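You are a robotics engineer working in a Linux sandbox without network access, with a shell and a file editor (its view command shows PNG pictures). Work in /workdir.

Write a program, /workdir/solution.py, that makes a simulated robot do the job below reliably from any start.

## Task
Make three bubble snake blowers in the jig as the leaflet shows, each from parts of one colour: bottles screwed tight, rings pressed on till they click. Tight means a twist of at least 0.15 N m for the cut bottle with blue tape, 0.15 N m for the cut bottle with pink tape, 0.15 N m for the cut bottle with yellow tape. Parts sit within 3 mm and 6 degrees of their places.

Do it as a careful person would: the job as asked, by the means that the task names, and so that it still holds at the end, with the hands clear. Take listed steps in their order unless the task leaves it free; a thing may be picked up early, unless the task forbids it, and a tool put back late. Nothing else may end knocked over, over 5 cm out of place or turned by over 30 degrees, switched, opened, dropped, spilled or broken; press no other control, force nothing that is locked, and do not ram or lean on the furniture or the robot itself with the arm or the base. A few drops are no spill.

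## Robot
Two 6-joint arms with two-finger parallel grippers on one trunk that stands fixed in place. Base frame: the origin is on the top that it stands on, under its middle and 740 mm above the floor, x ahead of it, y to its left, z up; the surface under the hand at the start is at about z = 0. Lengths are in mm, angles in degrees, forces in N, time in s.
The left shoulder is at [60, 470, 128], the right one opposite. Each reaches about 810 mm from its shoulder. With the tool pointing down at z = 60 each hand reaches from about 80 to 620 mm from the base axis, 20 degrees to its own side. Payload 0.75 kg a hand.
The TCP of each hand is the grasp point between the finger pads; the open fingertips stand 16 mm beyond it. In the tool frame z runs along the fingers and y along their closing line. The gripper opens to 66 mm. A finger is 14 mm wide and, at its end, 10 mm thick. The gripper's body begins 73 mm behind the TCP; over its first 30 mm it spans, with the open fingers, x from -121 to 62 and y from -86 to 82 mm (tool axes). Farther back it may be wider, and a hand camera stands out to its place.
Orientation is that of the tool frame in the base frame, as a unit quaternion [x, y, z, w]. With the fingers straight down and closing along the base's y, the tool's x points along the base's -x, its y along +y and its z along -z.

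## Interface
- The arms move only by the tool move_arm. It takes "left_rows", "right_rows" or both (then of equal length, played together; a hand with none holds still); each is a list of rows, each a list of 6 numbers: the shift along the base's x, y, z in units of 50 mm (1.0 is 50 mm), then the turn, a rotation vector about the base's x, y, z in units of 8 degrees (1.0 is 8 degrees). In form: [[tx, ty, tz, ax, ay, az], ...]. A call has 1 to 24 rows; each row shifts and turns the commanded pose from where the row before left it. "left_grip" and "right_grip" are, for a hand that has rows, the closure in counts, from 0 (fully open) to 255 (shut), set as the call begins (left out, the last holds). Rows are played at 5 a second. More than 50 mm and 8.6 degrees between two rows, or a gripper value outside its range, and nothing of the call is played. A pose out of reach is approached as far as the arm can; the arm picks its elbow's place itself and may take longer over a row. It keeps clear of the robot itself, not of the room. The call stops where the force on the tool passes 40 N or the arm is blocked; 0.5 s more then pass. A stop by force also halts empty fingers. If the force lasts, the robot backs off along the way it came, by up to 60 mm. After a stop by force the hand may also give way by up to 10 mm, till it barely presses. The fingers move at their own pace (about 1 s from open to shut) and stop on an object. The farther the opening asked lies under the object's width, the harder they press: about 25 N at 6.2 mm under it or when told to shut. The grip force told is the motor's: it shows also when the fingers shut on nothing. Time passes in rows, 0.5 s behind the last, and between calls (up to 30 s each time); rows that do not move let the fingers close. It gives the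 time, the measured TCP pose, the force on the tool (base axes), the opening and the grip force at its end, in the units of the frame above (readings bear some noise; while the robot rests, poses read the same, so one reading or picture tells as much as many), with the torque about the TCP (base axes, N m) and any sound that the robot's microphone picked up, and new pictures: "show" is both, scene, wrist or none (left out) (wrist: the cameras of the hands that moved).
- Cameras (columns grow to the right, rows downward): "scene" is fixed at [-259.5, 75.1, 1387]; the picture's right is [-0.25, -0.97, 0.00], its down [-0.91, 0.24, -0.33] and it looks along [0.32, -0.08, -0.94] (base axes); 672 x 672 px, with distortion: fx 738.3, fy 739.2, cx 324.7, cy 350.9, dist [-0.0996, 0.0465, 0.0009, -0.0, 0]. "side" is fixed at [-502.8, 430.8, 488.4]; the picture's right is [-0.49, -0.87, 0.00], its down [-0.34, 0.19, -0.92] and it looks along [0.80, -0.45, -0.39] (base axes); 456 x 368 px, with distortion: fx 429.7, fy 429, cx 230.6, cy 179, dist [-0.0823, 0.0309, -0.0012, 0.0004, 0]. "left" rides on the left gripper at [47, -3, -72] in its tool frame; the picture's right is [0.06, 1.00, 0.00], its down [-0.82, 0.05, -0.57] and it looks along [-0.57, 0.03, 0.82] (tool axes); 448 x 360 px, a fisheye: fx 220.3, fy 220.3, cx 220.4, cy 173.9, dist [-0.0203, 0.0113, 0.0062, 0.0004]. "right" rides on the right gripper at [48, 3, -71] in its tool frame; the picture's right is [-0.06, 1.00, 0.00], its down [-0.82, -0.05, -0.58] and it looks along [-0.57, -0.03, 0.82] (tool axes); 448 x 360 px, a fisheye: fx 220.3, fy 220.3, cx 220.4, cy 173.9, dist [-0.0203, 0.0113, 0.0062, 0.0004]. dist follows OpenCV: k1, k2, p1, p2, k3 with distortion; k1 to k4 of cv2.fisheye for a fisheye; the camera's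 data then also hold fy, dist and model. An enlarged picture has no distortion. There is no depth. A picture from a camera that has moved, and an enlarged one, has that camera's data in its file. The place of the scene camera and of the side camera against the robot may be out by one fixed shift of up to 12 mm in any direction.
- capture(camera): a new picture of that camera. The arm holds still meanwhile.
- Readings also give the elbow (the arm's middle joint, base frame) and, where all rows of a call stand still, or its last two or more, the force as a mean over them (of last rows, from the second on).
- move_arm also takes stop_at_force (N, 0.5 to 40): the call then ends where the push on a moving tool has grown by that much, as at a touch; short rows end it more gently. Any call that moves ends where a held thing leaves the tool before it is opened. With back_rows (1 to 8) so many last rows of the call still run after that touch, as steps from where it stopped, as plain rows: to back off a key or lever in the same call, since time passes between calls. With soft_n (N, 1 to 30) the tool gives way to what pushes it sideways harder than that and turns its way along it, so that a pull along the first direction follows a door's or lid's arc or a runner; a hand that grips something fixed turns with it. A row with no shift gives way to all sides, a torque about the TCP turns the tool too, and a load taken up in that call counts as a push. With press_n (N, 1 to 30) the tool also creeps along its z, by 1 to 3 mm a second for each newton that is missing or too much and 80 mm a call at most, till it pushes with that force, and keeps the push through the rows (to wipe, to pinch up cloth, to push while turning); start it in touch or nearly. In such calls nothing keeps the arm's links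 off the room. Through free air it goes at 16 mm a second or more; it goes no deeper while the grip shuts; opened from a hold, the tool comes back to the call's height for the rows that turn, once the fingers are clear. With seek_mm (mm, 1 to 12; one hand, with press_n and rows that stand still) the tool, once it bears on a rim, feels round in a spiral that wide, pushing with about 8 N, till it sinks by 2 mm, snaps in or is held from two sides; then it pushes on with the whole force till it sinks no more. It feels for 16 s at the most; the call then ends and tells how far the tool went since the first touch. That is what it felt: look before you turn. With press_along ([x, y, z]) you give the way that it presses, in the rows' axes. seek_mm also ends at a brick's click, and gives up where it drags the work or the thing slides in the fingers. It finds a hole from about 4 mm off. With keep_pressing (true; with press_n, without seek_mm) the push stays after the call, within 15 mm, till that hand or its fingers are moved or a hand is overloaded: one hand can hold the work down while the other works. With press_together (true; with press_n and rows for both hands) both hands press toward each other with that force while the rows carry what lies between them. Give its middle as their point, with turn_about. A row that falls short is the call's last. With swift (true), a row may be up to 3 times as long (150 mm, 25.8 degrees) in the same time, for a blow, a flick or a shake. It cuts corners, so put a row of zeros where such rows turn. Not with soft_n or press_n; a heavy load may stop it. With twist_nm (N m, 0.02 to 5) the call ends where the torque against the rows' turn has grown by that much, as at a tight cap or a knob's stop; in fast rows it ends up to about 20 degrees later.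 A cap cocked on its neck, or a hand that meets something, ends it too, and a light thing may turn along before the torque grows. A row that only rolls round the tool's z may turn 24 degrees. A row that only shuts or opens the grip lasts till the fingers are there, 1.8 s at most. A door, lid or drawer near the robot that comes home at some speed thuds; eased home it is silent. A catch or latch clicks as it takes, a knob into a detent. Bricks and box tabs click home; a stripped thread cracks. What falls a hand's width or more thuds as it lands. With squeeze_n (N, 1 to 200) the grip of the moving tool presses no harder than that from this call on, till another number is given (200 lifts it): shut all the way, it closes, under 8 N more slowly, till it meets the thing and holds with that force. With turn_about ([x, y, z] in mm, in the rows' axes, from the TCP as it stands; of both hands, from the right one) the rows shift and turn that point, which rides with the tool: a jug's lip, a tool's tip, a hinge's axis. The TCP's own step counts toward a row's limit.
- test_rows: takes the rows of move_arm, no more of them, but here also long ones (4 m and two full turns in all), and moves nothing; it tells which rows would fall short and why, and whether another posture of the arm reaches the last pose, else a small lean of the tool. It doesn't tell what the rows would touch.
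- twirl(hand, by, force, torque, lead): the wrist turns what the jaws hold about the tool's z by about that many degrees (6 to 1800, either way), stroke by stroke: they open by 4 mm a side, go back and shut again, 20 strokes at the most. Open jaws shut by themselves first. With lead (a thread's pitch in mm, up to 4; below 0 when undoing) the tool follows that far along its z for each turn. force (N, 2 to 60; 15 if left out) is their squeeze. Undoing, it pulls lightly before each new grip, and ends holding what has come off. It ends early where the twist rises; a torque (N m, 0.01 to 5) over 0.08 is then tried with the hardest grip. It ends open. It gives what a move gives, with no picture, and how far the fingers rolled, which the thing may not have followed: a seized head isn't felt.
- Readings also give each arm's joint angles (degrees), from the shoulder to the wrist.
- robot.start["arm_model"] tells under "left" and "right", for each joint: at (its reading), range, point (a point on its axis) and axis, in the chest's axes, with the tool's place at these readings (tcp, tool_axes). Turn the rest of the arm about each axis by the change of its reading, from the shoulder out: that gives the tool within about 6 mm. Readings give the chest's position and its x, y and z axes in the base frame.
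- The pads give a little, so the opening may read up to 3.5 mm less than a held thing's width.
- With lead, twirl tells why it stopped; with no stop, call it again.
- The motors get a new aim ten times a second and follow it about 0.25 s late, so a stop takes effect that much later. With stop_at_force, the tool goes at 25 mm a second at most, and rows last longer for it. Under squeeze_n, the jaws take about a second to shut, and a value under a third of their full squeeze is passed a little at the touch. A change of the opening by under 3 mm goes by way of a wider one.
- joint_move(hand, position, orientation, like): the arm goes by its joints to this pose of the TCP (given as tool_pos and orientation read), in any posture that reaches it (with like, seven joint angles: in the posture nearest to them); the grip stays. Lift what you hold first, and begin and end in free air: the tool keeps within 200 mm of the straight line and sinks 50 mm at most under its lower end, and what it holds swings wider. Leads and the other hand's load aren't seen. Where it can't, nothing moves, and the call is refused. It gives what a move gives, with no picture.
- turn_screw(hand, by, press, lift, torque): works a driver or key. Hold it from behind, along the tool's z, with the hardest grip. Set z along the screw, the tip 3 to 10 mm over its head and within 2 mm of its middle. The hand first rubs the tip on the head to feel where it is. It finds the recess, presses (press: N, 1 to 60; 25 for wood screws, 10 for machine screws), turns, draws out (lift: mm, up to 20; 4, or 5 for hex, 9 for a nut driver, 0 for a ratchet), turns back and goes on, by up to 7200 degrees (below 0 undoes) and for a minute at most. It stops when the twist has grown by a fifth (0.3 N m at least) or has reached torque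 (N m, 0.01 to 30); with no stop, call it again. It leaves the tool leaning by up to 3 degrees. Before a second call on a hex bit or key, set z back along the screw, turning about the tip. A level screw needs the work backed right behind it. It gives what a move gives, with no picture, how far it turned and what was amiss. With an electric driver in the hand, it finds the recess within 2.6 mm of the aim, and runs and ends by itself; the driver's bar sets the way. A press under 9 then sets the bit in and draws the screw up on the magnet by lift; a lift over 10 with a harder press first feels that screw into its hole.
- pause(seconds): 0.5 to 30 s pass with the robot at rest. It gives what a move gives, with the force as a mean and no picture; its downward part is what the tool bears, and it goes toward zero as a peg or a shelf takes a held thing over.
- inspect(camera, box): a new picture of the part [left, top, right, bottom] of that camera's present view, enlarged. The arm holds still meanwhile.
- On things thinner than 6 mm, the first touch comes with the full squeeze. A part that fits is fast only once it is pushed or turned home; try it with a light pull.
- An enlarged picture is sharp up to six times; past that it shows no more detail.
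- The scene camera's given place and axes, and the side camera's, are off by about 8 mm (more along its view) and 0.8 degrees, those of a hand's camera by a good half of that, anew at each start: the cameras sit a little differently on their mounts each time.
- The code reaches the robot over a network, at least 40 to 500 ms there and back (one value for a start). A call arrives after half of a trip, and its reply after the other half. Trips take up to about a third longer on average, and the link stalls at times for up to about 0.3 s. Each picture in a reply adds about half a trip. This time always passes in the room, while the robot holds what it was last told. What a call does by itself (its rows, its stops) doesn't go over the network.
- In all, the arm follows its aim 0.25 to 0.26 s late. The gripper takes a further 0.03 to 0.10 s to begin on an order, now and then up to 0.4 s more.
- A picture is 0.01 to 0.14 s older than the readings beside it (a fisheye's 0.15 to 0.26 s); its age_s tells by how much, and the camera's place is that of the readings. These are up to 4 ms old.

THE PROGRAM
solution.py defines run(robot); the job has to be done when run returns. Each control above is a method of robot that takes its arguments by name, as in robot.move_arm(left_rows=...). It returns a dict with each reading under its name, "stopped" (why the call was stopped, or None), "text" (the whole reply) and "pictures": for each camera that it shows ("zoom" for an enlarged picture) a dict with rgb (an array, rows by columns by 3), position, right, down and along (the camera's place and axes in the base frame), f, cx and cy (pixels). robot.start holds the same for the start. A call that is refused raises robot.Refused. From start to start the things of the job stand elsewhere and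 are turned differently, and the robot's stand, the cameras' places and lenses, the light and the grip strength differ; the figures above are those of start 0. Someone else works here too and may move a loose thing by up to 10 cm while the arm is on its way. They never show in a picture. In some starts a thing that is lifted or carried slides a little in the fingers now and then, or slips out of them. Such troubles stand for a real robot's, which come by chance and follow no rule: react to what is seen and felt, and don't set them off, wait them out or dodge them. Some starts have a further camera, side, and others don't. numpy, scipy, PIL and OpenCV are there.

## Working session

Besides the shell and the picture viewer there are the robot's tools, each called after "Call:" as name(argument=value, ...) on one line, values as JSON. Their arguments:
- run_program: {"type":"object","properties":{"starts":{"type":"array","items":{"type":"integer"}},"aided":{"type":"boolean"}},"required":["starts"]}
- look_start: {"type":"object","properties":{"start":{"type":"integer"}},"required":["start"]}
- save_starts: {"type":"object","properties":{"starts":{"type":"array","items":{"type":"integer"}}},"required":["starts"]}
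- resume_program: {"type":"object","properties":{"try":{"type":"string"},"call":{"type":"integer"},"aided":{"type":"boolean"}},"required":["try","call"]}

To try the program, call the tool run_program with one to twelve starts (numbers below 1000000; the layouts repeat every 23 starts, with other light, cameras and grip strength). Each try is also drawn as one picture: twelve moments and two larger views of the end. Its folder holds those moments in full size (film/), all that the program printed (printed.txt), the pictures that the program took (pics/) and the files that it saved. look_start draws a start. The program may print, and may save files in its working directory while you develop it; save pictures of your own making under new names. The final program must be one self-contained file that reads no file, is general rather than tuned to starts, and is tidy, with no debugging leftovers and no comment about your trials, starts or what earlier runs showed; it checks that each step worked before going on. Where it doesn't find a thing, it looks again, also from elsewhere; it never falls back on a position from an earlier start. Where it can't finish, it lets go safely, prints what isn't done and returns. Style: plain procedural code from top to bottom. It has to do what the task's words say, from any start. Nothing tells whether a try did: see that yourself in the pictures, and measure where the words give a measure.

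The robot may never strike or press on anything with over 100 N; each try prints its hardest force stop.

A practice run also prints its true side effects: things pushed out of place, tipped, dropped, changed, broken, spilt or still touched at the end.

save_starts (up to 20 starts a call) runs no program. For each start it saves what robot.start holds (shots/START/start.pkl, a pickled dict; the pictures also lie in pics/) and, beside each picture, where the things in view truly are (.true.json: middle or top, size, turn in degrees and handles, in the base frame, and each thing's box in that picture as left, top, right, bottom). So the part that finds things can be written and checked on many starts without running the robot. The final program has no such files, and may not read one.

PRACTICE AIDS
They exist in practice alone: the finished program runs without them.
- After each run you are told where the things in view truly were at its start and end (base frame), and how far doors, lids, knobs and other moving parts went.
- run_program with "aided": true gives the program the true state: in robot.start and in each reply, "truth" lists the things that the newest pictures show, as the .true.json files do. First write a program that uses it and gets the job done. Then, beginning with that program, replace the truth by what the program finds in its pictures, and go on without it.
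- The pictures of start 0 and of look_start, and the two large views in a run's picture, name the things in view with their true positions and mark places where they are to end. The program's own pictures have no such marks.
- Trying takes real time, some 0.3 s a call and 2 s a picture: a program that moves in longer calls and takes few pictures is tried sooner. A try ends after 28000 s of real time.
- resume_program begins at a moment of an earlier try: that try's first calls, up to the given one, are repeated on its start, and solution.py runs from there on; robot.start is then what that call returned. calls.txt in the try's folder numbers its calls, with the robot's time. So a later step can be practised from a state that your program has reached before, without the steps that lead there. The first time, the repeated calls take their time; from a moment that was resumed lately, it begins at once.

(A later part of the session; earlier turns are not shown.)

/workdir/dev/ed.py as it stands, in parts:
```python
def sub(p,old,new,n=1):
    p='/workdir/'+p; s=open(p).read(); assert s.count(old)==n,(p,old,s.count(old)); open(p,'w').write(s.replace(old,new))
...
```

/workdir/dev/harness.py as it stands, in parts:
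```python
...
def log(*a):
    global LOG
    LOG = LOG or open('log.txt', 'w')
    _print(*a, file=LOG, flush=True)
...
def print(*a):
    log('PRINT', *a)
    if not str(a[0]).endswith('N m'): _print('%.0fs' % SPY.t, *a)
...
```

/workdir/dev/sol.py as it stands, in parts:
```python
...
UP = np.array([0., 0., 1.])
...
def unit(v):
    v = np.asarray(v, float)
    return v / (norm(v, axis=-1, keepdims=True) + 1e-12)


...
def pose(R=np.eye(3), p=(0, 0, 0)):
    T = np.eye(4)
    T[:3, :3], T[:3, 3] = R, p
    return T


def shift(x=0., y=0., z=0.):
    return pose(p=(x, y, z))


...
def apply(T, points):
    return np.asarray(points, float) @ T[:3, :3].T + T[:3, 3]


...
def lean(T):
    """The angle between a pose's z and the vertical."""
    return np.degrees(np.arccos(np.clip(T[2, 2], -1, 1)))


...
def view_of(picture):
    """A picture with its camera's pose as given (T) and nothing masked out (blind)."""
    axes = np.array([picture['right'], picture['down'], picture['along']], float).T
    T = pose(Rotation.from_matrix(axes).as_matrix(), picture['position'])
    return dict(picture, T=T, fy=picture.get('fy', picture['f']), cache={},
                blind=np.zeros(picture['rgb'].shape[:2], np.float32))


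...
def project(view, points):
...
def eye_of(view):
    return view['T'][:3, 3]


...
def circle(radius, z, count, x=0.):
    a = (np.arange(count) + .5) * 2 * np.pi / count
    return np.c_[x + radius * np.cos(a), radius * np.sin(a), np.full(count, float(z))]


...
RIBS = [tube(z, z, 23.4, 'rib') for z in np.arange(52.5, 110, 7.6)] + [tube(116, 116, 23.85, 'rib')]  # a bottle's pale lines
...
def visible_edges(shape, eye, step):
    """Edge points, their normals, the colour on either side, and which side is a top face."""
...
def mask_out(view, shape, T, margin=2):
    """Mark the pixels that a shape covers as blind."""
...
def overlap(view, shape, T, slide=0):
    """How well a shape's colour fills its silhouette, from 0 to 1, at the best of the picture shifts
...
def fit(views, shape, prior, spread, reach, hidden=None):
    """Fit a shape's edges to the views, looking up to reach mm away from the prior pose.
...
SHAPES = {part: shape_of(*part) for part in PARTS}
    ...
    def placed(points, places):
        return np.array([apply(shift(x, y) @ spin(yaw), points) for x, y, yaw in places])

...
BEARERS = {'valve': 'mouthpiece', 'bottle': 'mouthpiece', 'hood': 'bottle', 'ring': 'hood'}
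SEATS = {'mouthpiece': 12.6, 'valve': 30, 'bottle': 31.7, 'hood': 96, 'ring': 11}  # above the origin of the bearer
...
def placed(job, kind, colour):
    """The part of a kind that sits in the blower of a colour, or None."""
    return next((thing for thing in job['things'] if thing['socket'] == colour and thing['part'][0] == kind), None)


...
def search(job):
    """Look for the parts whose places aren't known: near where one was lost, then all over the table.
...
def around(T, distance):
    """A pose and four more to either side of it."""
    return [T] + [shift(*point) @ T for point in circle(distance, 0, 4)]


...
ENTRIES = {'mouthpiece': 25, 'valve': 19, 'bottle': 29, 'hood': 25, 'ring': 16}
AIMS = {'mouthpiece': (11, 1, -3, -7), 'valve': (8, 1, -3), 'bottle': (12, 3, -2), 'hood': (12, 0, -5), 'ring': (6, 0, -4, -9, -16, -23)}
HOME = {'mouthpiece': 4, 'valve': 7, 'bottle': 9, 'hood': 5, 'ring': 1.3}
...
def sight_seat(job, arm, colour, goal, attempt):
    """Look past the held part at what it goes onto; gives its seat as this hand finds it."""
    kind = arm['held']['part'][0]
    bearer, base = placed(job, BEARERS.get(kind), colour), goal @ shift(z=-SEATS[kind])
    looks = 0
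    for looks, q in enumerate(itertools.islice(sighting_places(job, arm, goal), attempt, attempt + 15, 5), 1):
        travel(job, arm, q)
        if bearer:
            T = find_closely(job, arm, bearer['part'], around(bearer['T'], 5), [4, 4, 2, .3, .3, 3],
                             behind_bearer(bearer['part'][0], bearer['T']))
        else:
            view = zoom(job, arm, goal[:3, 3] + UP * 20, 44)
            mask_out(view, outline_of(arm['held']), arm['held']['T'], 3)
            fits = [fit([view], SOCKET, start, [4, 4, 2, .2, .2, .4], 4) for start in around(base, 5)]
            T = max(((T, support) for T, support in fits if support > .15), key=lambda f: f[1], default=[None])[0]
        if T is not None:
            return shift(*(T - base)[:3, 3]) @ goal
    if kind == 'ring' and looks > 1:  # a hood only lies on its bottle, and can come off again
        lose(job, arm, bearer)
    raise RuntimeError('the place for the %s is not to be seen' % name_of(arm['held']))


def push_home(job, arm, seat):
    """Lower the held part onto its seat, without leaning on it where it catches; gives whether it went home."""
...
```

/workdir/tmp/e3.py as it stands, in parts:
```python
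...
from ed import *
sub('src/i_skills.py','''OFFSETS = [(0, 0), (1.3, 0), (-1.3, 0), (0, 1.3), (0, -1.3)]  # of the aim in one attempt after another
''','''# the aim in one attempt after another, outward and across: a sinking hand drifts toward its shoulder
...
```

```bash
cd /workdir && cat > dev/t50.py <<'EOF'
import sys,json,glob,re
sys.path.insert(0,'/workdir/dev')
from sol import *
np.set_printoptions(precision=1,suppress=True,linewidth=200)
def load(n):
    p='/workdir/runs/046_start506/pics/%s_zoom'%n
    d=json.load(open(p+'.json')); d['rgb']=cv2.imread(p+'.png')[...,::-1].copy()
    return view_of(d)
def overlay(view, shape, T):
    im = view['rgb'][..., ::-1].copy(); im=cv2.resize(im,None,fx=1.5,fy=1.5,interpolation=cv2.INTER_CUBIC)
    P = apply(T, visible_edges(shape, apply(inv(T), eye_of(view)), 1.5)[0])
    for p in (project(view, P)+.5)*1.5-.5:
        if np.abs(p).max() < 2000: cv2.circle(im, (int(p[0] * 16), int(p[1] * 16)), 12, (0, 255, 0), -1, cv2.LINE_AA, 4)
    return im
v=load(549); h=load(554)
hood=SHAPES['hood','yellow']
best=None
for dx in (-8,0,8):
  for dy in (-8,0,8):
    T,s=fit([h],hood,shift(312+dx,-209+dy,178),[6,6,2,1,1,3],6)
    if best is None or s>best[1]: best=T,s
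H=best[0]; print('hood',H[:3,3],np.degrees(H[:2,2]),best[1], overlap(h,hood,H)[0])
Hv=v['T']@inv(h['T'])@H
mask_out(v,hood,Hv,3)
shape=SHAPES['bottle','yellow']+RIBS
res=[]
for dx in (-8,-4,0,4,8):
  for dy in (-8,-4,0,4,8):
    for reach in (6,3):
      T,s=fit([v],shape,shift(H[0,3]+dx,H[1,3]+dy,H[2,3]-96-37),[4,4,2,.3,.3,3],reach)
      res.append((s,overlap(v,SHAPES['bottle','yellow'],T)[0],dx,dy,reach,T))
res.sort(key=lambda r:-r[0])
seen=[]
for r in res:
    top=apply(r[5],[0,0,116])
    if all(norm(top-t)>1.2 for t in seen): seen.append(top); print('%.2f %.2f'%r[:2],r[2:5],'top',top,np.degrees(r[5][:2,2]))
cv2.imwrite('/workdir/tmp/f506.png',np.hstack([overlay(v,shape,res[0][5]),overlay(h,hood,H)]))
EOF
OMP_NUM_THREADS=1 python3 dev/t50.py; cat > dev/t51.py <<'EOF'
# heights reached per aim, by kind
import glob,re,sys,collections
import numpy as np
D=collections.defaultdict(list)
for f in sorted(glob.glob('/workdir/runs/%s/log.txt'%sys.argv[1])):
    kind=None; seq=[]; F=None
    for l in open(f):
        m=re.search(r"PLAN \('(\w+)'.*tilt (\d+) socket (\w+)",l)
        if m: kind=m[1] if m[3]!='None' else None; seq=[]
        m=re.search(r'lower<push_home.*F\[(.*?)\]',l)
        if m: F=int(m[1].split()[2])
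        m=re.search(r'lower to (\S+) got (\S+) off \[(.*)\]',l)
        if m and kind and F is not None: seq.append((float(m[2]),F,round(float(np.hypot(*map(float,m[3].split()))),1))); F=None
        if seq and ('let_go<install' in l or 'lift<install' in l or 'turn<screw' in l):
            D[kind].append((seq,'lift<' not in l,f.split('/')[-2][9:])); seq=[]
for k in sys.argv[2:]:
    ok=[s for s in D[k] if s[1]]
    print(k,len(ok),'first height percentiles',np.percentile([s[0][0][0] for s in ok],[0,5,50,95,100]).round(1),'F',np.percentile([s[0][0][1] for s in ok],[0,5,50,95,100]))
    print(' highest ok',sorted(ok,key=lambda s:-s[0][0][0])[:7])
    print(' failed',[(s[0],s[2]) for s in D[k] if not s[1]][:25])
EOF
python3 dev/t51.py '04[0-5]_*' hood bottle mouthpiece
```

```text
hood [ 301.7 -215.3  186. ] [-0.9 -1.1] 0.4509269615065877 0.9521667957305908
0.30 0.16 (4, -4, 3) top [ 304.2 -216.8  170.1] [-0.4  1.7]
0.16 0.15 (4, 0, 3) top [ 305.7 -216.8  167.8] [0.3 0.2]
0.15 0.10 (0, 0, 3) top [ 303.5 -215.2  169.5] [-0.1  1.1]
0.14 0.02 (8, -4, 3) top [ 310.2 -220.5  167.8] [1.  0.5]
0.13 0.02 (8, -8, 3) top [ 308.7 -221.3  168.5] [0.4 0.4]
0.13 0.08 (4, -8, 3) top [ 306.  -221.5  168.4] [-0.   0.1]
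0.13 0.09 (0, -8, 3) top [ 303.4 -221.4  169.5] [-0.9  0.1]
0.12 0.05 (-4, 4, 6) top [ 302.7 -214.3  167.7] [-0.2  0.2]
0.11 0.04 (8, 0, 3) top [ 309.9 -217.   166.9] [-0.2 -0.3]
0.11 0.09 (8, 4, 6) top [ 306.6 -214.1  169.1] [-0.5  0.2]
0.10 0.11 (4, 4, 3) top [ 306.  -212.7  168. ] [-0.4  0.4]
0.10 0.08 (-4, -8, 6) top [ 302.6 -221.7  165.2] [-0.3  0.1]
0.09 0.04 (8, 4, 3) top [ 309.5 -213.6  164.5] [0.1 0.2]
0.09 0.13 (4, 8, 6) top [ 307.  -210.4  165.6] [-0.2  0.4]
0.09 0.13 (8, 8, 6) top [ 307.3 -209.9  166.9] [-0.2  0.5]
0.09 0.01 (-4, 0, 3) top [ 299.5 -215.3  168.6] [-0.   0.1]
0.08 0.07 (-4, -4, 3) top [ 300.2 -218.9  167.1] [-0.1  0.5]
0.08 0.03 (0, 8, 3) top [ 302.5 -210.2  166.9] [-0.1 -0.1]
0.08 0.06 (4, 8, 3) top [ 306.  -207.8  168.8] [-0.1 -0.2]
0.08 0.12 (8, 8, 3) top [ 307.4 -207.7  170.2] [-0.2 -0.3]
0.08 0.04 (0, 8, 6) top [ 303.4 -208.5  169.6] [-0.2 -0.3]
0.08 0.05 (-4, -8, 3) top [ 299.1 -223.4  166.2] [0.3 0.3]
0.07 0.01 (-4, 4, 3) top [ 299.5 -210.7  170.1] [-0.3  0.1]
0.07 0.04 (-8, -8, 6) top [ 295.4 -224.4  168.1] [-0.1  0.2]
0.07 0.00 (-8, 4, 6) top [ 297.2 -211.7  167.9] [-0.1 -0.2]
0.07 0.00 (-4, 8, 3) top [ 298.1 -207.1  170.9] [-0.2  0.1]
0.06 0.00 (-8, 8, 6) top [ 298.3 -206.6  168.6] [0.5 0.3]
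0.06 0.05 (-8, -4, 6) top [ 295.5 -222.4  165.9] [-0.2 -0.2]
0.06 0.01 (-8, -4, 3) top [ 293.5 -221.1  169.4] [ 0.6 -0.4]
0.06 0.02 (-8, 0, 6) top [ 294.3 -216.3  170.5] [-0.2 -0.2]
0.06 0.01 (-8, 0, 3) top [ 294.2 -215.8  169.4] [-0.3  0.1]
0.05 0.00 (-8, 4, 3) top [ 293.4 -210.5  169.9] [-0.   0.1]
0.05 0.00 (-8, 8, 3) top [ 294.  -207.1  167. ] [ 0. -0.]
hood 162 first height percentiles [ 4.7  7.8 11.9 14.4 17.3] F [0. 1. 3. 4. 7.]
 highest ok [([(17.3, 7, 1.3), (-0.9, 3, 2.9)], True, '415'), ([(17.0, 2, 1.7), (2.1, 2, 1.4)], True, '406'), ([(16.6, 2, 2.1), (1.3, 2, 1.3)], True, '431'), ([(16.1, 3, 1.4), (0.1, 1, 1.6)], True, '417'), ([(14.8, 3, 1.7), (-0.2, 2, 0.3)], True, '421'), ([(14.6, 2, 1.5), (1.3, 5, 1.9)], True, '349'), ([(14.5, 3, 1.1), (0.7, 2, 1.4)], True, '416')]
 failed [([(19.2, 9, 0.6)], '311'), ([(18.6, 11, 2.9)], '402'), ([(17.8, 9, 1.6)], '420'), ([(18.8, 12, 0.9)], '420'), ([(16.9, 11, 1.5)], '420'), ([(21.2, 7, 0.5)], '425'), ([(20.2, 7, 0.6)], '425'), ([(20.3, 7, 0.5)], '432')]
bottle 162 first height percentiles [ 4.2  8.8 11.9 15.3 19. ] F [-3.  2.  3.  5.  7.]
 highest ok [([(19.0, 6, 1.2), (8.2, 6, 1.6)], True, '339'), ([(18.8, 2, 1.3), (8.7, 13, 1.8)], True, '433'), ([(18.4, 7, 1.2), (2.7, 4, 0.6)], True, '337'), ([(17.5, 6, 1.5), (7.1, 7, 1.9)], True, '431'), ([(17.3, 6, 0.8), (6.5, 4, 0.5)], True, '430'), ([(17.1, 3, 0.0), (3.6, 6, 0.9)], True, '426'), ([(16.2, 2, 1.4), (4.2, 2, 2.8)], True, '426')]
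 failed [([(20.6, 9, 2.2)], '408'), ([(11.4, 11, 2.0), (11.5, 8, 2.2)], '415'), ([(17.7, 8, 1.4)], '429'), ([(17.0, 14, 5.1)], '433'), ([(19.0, 12, 4.3)], '433'), ([(18.5, 8, 1.8)], '434')]
mouthpiece 162 first height percentiles [ 0.4  7.3 10.1 12.7 14.6] F [0. 2. 3. 4. 6.]
 highest ok [([(14.6, 3, 0.6), (5.2, 5, 0.7), (0.6, 5, 0.5)], True, '343'), ([(13.9, 2, 1.4), (6.1, 6, 1.6), (1.1, 3, 1.1)], True, '418'), ([(13.8, 0, 1.0), (0.5, 2, 1.4)], True, '424'), ([(13.6, 4, 1.2), (5.4, 6, 0.7), (0.1, 3, 0.4)], True, '421'), ([(13.1, 4, 1.1), (2.2, 3, 0.1)], True, '420'), ([(13.1, 4, 0.9), (5.3, 5, 0.7), (0.0, 4, 1.5)], True, '420'), ([(12.9, 4, 1.5), (4.1, 3, 0.3), (0.4, 5, 0.4)], True, '419')]
 failed [([(16.0, 13, 6.2)], '343'), ([(13.2, 3, 0.8), (6.9, 3, 2.3), (5.8, 8, 2.5), (5.6, 9, 3.1)], '401'), ([(9.5, 2, 1.0), (6.7, 4, 3.2), (5.9, 11, 3.9), (5.7, 10, 4.2)], '406'), ([(18.7, 10, 1.3)], '406'), ([(11.4, 4, 0.8), (6.8, 13, 0.7)], '408'), ([(16.8, 10, 4.2)], '408'), ([(9.7, 3, 1.2), (8.1, 13, 0.8)], '409'), ([(10.0, 3, 1.1), (7.4, 14, 2.1)], '409'), ([(9.4, 3, 1.8), (7.2, 14, 0.4)], '409'), ([(9.7, 3, 0.5), (8.5, 15, 3.4)], '409'), ([(9.5, 4, 0.7), (7.0, 15, 0.7)], '409'), ([(10.3, 3, 0.9), (5.7, 3, 1.8), (5.0, 10, 2.4), (4.7, 10, 2.5)], '411'), ([(15.3, 10, 1.0)], '416'), ([(12.5, 2, 3.1), (6.6, 12, 2.8)], '420')]
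```

View /workdir/tmp/f506.png

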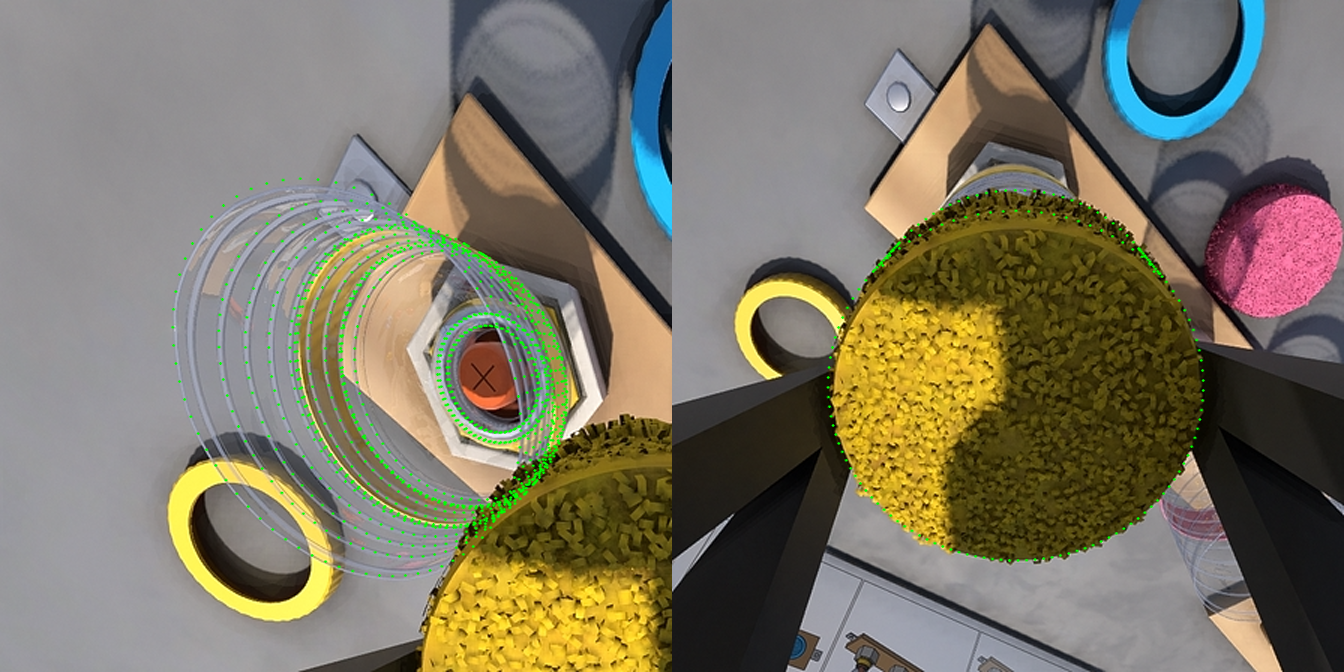

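```bash
cd /workdir && cat > dev/t52.py <<'EOF'
# bottle estimate (origin / top) against the hood as seen when seated
import glob,re,sys,pickle
sys.path.insert(0,'/workdir/dev')
from sol import *
np.set_printoptions(precision=2,suppress=True,linewidth=200)
def cases(pattern):
    for f in sorted(glob.glob('/workdir/runs/%s/log.txt'%pattern)):
        S=[];offs=[]
        for l in open(f):
            if 'PLAN' in l: S=[]
            m=re.search(r'(fit\d+) sight_seat bottle\S+ ok.*sup (\S+) match (\S+)',l)
            if m: S.append([f[:-7]+m[1]+'.pkl',float(m[2]),float(m[3]),None,None])
            m=re.search(r'lower to (\S+) got (\S+) off \[(.*)\]',l)
            if m and S:
                if S[-1][3] is None: S[-1][3]=float(m[2])
            m=re.search(r'(fit\d+) stays_at hood\S+ ok.*sup (\S+) match (\S+)',l)
            if m and S:
                for s in S: yield s,f[:-7]+m[1]+'.pkl'
                S=[]
if __name__=='__main__':
    R=[]
    for s,h in cases(sys.argv[1]):
        B=pickle.load(open(s[0],'rb')); H=pickle.load(open(h,'rb'))
        top=apply(H['T'],[0,0,22]); T=B['T']
        e=unit((T[:3,3]-B['view']['T'][:3,3])[:2]); M=np.array([e,[-e[1],e[0]]])
        R.append(np.r_[[M@(top-apply(T,[0,0,z]))[:2] for z in (0,60,90,116)]].ravel().tolist()+[s[1],s[2],s[3] or 0,lean(T),top[2]-apply(T,[0,0,118])[2]])
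        if (s[3] or 0)>16 or max(norm(R[-1][:2]),norm(R[-1][6:8]))>3: print(s[0][14:],np.array(R[-1]))
    R=np.array(R); print(len(R)); print('median',np.median(R,0)); print('sd',R.std(0))
    for k,z in enumerate((0,60,90,116)): print(z,np.percentile(norm(R[:,2*k:2*k+2],axis=1),[50,80,90,97,100]))
EOF
OMP_NUM_THREADS=1 python3 dev/t52.py '04[0-5]_*'
```

```text
040_start311/fit0580.pkl [ 0.38  1.61  0.3   0.89  0.26  0.52  0.22  0.21  0.18  0.64 19.2   0.7  -0.56]
042_start340/fit0501.pkl [ 1.09  3.19  1.48  2.43  1.67  2.05  1.85  1.72  0.15  0.    9.8   0.82 -3.88]
042_start345/fit0514.pkl [ 1.35  2.99  1.66  2.32  1.82  1.99  1.95  1.7   0.21  0.01 13.4   0.7  -4.09]
043_start402/fit0576.pkl [ 2.32  0.51  2.02  0.56  1.88  0.58  1.75  0.6   0.27  0.65 18.6   0.29 -0.54]
043_start406/fit0586.pkl [ 1.5  -0.5   1.27 -0.28  1.16 -0.16  1.06 -0.07  0.29  0.01 17.    0.31 -1.81]
043_start411/fit0523.pkl [-0.72  2.99  0.38  2.25  0.93  1.88  1.41  1.55  0.18  0.   11.3   1.27 -5.54]
044_start415/fit0623.pkl [-0.05 -0.83 -0.12 -0.43 -0.16 -0.23 -0.2  -0.06  0.31  0.12 17.3   0.39 -1.6 ]
044_start417/fit0566.pkl [-0.54 -1.3   0.2  -1.02  0.58 -0.88  0.9  -0.76  0.24  0.18 16.1   0.76 -0.94]
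044_start420/fit0492.pkl [ 4.13  6.08  4.51  6.76  4.69  7.11  4.86  7.4   0.28  0.32 12.2   0.74  3.03]
044_start420/fit0844.pkl [ 1.49  1.26  1.37  1.03  1.32  0.91  1.27  0.81  0.42  0.   17.8   0.25 -1.57]
044_start420/fit0856.pkl [ 2.26 -0.46  1.12 -0.5   0.56 -0.53  0.07 -0.55  0.18  0.04 18.8   1.08 -1.28]
044_start420/fit0867.pkl [ 2.29 -0.17  1.17 -0.27  0.61 -0.32  0.12 -0.36  0.18  0.03 16.9   1.08 -1.06]
045_start425/fit0486.pkl [-0.65  1.32 -0.63  0.83 -0.63  0.59 -0.62  0.37  0.28  0.34 21.2   0.47  0.37]
045_start425/fit0501.pkl [-0.77  0.89 -0.75  0.55 -0.74  0.37 -0.73  0.22  0.28  0.31 20.2   0.33 -0.03]
045_start431/fit0582.pkl [ 0.76 -0.11  0.73 -0.16  0.71 -0.18  0.69 -0.2   0.29  0.01 16.6   0.06 -1.72]
045_start432/fit0513.pkl [-0.06 -0.83  0.61 -0.37  0.94 -0.14  1.22  0.06  0.25  0.3  20.3   0.77 -0.56]
045_start434/fit0521.pkl [-0.23 -3.    0.08 -2.07  0.23 -1.61  0.36 -1.21  0.25  0.3  13.1   0.93  2.53]
188
median [-0.08 -0.05  0.15  0.07  0.24  0.09  0.28  0.13  0.25  0.17 12.    0.5  -0.73]
sd [0.95 1.18 0.76 0.97 0.76 0.93 0.82 0.92 0.05 0.17 2.71 0.29 1.27]
0 [1.19 1.78 2.17 2.83 7.35]
60 [0.95 1.36 1.61 2.16 8.13]
90 [0.87 1.37 1.6  2.15 8.52]
116 [0.9  1.49 1.75 2.14 8.85]
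```

```bash
cd /workdir && cat > dev/t53.py <<'EOF'
import glob,re,sys
import numpy as np
np.set_printoptions(precision=2,suppress=True,linewidth=200)
rows=[]
for f in sorted(glob.glob('/workdir/runs/%s/log.txt'%sys.argv[1])):
    who=None; free=[]; back=[]; tight=[]; hand=None
    for l in open(f):
        m=re.search(r'^#\d+ \S+ turn<(\w+) +(\w+)_rows',l)
        if m: who,hand=m[1],m[2]; stop='STOP' in l
        m=re.search(r'turn left (\S+) twist (\S+)',l)
        if m:
            v=(float(m[1]),float(m[2]))
            if who=='screw': free.append(v+(stop,)); tight=[]
            elif who=='wind_back': back.append(v[1])
            else: tight.append(v)
        if 'N m' in l and 'PRINT' in l:
            rows.append((f.split('/')[-2][9:],hand,np.median([x[1] for x in free]),np.median(back) if back else np.nan,free[-1],tight)); free=[];back=[];tight=[]
print(len(rows))
F=np.array([r[2] for r in rows]);B=np.array([r[3] for r in rows]);M=np.array([max([t[1] for t in r[5]]+[r[4][1]]) for r in rows])
for n,x in (('free',F),('back',B),('max',M),('max-free',M-F),('max+back',M+B)): print(n,np.nanpercentile(x,[0,5,25,50,75,95,100]))
for i in np.argsort(M+np.nan_to_num(B))[:14]: r=rows[i]; print(r[0],r[1],'free %.2f back %.2f'%r[2:4],'stop',r[4],[(int(a),b) for a,b in r[5]])
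EOF
python3 dev/t53.py '04[2-5]_*'
```

```text
138
free [0.   0.01 0.03 0.03 0.04 0.05 0.06]
back [-0.06 -0.03 -0.01 -0.01  0.    0.01  0.02]
max [0.21 0.25 0.3  0.34 0.38 0.42 0.49]
max-free [0.17 0.21 0.26 0.3  0.35 0.41 0.44]
max+back [0.19 0.23 0.28 0.33 0.38 0.42 0.5 ]
415 right free 0.03 back -0.05 stop (100.0, -0.03, True) [(99, 0.09), (98, 0.16), (96, 0.16), (94, 0.1), (92, 0.17), (90, 0.21), (89, 0.24)]
419 right free 0.04 back -0.01 stop (88.0, -0.02, True) [(87, 0.14), (87, 0.21), (87, 0.21)]
428 left free 0.04 back -0.02 stop (82.0, 0.18, False) [(80, 0.16), (78, 0.23), (76, 0.21)]
429 left free 0.03 back -0.03 stop (81.0, 0.22, False) [(79, 0.24), (76, 0.16), (74, 0.15), (72, 0.1), (70, 0.23)]
340 left free 0.04 back -0.03 stop (75.0, -0.04, True) [(74, 0.1), (73, 0.13), (72, 0.23), (70, 0.25)]
339 right free 0.05 back 0.01 stop (19.0, -0.03, True) [(17, 0.09), (15, 0.13), (14, 0.22), (11, 0.21)]
427 right free 0.04 back 0.00 stop (87.0, -0.02, True) [(86, 0.07), (84, 0.11), (83, 0.2), (81, 0.23), (79, 0.23)]
430 right free 0.03 back -0.03 stop (85.0, 0.0, True) [(84, 0.1), (83, 0.26), (82, 0.25)]
339 left free 0.04 back -0.01 stop (52.0, 0.0, True) [(51, 0.09), (50, 0.22), (48, 0.25)]
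419 right free 0.04 back -0.02 stop (85.0, -0.03, True) [(85, 0.21), (84, 0.26)]
424 right free 0.02 back 0.01 stop (89.0, -0.07, True) [(87, 0.05), (86, 0.12), (85, 0.23), (83, 0.16), (82, 0.2)]
345 right free 0.03 back -0.01 stop (93.0, -0.02, True) [(92, 0.15), (90, 0.25), (89, 0.26)]
416 left free 0.03 back -0.01 stop (81.0, 0.25, False) [(80, 0.24), (78, 0.22)]
403 left free 0.04 back -0.03 stop (72.0, 0.01, True) [(72, 0.12), (71, 0.27), (70, 0.27)]
```

```bash
cd /workdir && cp -r src tmp/src_ctx8 && cat > dev/t54.py <<'EOF'
# bearer estimate (origin / seat point) against the part as seen when seated
import glob,re,sys,pickle,collections
sys.path.insert(0,'/workdir/dev')
from sol import *
np.set_printoptions(precision=2,suppress=True,linewidth=200)
D=collections.defaultdict(list); L=collections.defaultdict(list)
for f in sorted(glob.glob('/workdir/runs/%s/log.txt'%sys.argv[1])):
    S=None
    for l in open(f):
        m=re.search(r"PLAN \('(\w+)'",l)
        if m: kind=m[1]; S=None
        m=re.search(r'(fit\d+) sight_seat \S+ ok',l)
        if m:
            S=pickle.load(open(f[:-7]+m[1]+'.pkl','rb'))['T']; L[kind].append(np.r_[lean(S),norm(apply(S,UP*SEATS[kind])-S[:3,3]-UP*SEATS[kind])])
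        m=re.search(r'(fit\d+) stays_at \S+ ok',l)
        if m and S is not None:
            H=pickle.load(open(f[:-7]+m[1]+'.pkl','rb'))['T']; c=apply(H,UP*{'mouthpiece':35,'valve':12,'hood':22}.get(kind,0))
            D[kind].append([norm((c-apply(S,UP*z))[:2]) for z in (0,SEATS[kind])]); S=None
for k in D: print(k,len(D[k]),np.percentile(D[k],[50,90,98],axis=0).T.tolist())
for k in L: print(k,'lean, change',np.percentile(L[k],[50,95,100],axis=0).T.round(2).tolist())
EOF
OMP_NUM_THREADS=1 python3 dev/t54.py '04[2-5]_*' | sed 's/\([0-9]\.[0-9][0-9]\)[0-9]*/\1/g'
python3 - <<'EOF'
import sys; sys.path.insert(0,'/workdir/dev')
from ed import sub
sub('src/i_skills.py',"""    bearer, base = placed(job, BEARERS.get(kind), colour), goal @ shift(z=-SEATS[kind])
    looks = 0
""","""    bearer, looks = placed(job, BEARERS.get(kind), colour), 0
""")
sub('src/i_skills.py',"""for start in around(base, 5)]""","""for start in around(goal @ shift(z=-SEATS[kind]), 5)]""")
sub('src/i_skills.py',"""            return shift(*(T - base)[:3, 3]) @ goal
""","""            return pose(goal[:3, :3], apply(T, SEATS[kind] * UP))
""")
sub('src/i_skills.py',"'hood': (12, 0, -5)","'hood': (10, 0, -5)")
EOF
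diff -r tmp/src_ctx8 src; python3 build.py dev/harness.py; ls RESUME 2>&1
```

```text
mouthpiece 138 [[0.50, 0.89, 1.36], [0.46, 0.94, 1.33]]
valve 139 [[1.43, 2.65, 3.84], [1.48, 2.69, 3.73]]
hood 141 [[1.18, 2.12, 3.11], [0.84, 1.54, 2.40]]
mouthpiece lean, change [[0.35, 0.8, 1.35], [0.08, 0.18, 0.3]]
valve lean, change [[0.52, 1.29, 2.55], [0.27, 0.68, 1.34]]
bottle lean, change [[0.67, 1.54, 1.98], [0.37, 0.85, 1.1]]
hood lean, change [[0.49, 1.1, 1.29], [0.83, 1.85, 2.17]]
ring lean, change [[0.48, 0.96, 179.84], [0.09, 0.18, 22.0]]
diff -r tmp/src_ctx8/i_skills.py src/i_skills.py
298c298
< AIMS = {'mouthpiece': (11, 1, -3, -7), 'valve': (8, 1, -3), 'bottle': (12, 3, -2), 'hood': (12, 0, -5), 'ring': (6, 0, -4, -9, -16, -23)}
---
> AIMS = {'mouthpiece': (11, 1, -3, -7), 'valve': (8, 1, -3), 'bottle': (12, 3, -2), 'hood': (10, 0, -5), 'ring': (6, 0, -4, -9, -16, -23)}
324,325c324
<     bearer, base = placed(job, BEARERS.get(kind), colour), goal @ shift(z=-SEATS[kind])
<     looks = 0
---
>     bearer, looks = placed(job, BEARERS.get(kind), colour), 0
334c333
<             fits = [fit([view], SOCKET, start, [4, 4, 2, .2, .2, .4], 4) for start in around(base, 5)]
---
>             fits = [fit([view], SOCKET, start, [4, 4, 2, .2, .2, .4], 4) for start in around(goal @ shift(z=-SEATS[kind]), 5)]
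337c336
<             return shift(*(T - base)[:3, 3]) @ goal
---
>             return pose(goal[:3, :3], apply(T, SEATS[kind] * UP))
ls: cannot access 'RESUME': No such file or directory
```

```bash
cd /workdir && grep -n "sight_seat hood" runs/04[2-5]_*/log.txt | awk '{print}' | python3 -c "
import sys,re
for l in sys.stdin:
    m=re.search(r'moved \[(.*?)\] \[(.*?)\]',l)
    if m and max(abs(float(x)) for x in m[2].split())>20: print(l[:230])
"
```

```text
runs/043_start400/log.txt:1010:    fit0688 sight_seat hood-blue ok n10 sup 0.37 match 0.88 moved [ 0.1 -0.3 20.7] [178.5  22.3  -0.2] -> [301.9   5.5 160.3] lean [-0.1 -0.1] yaw -82.9 
```

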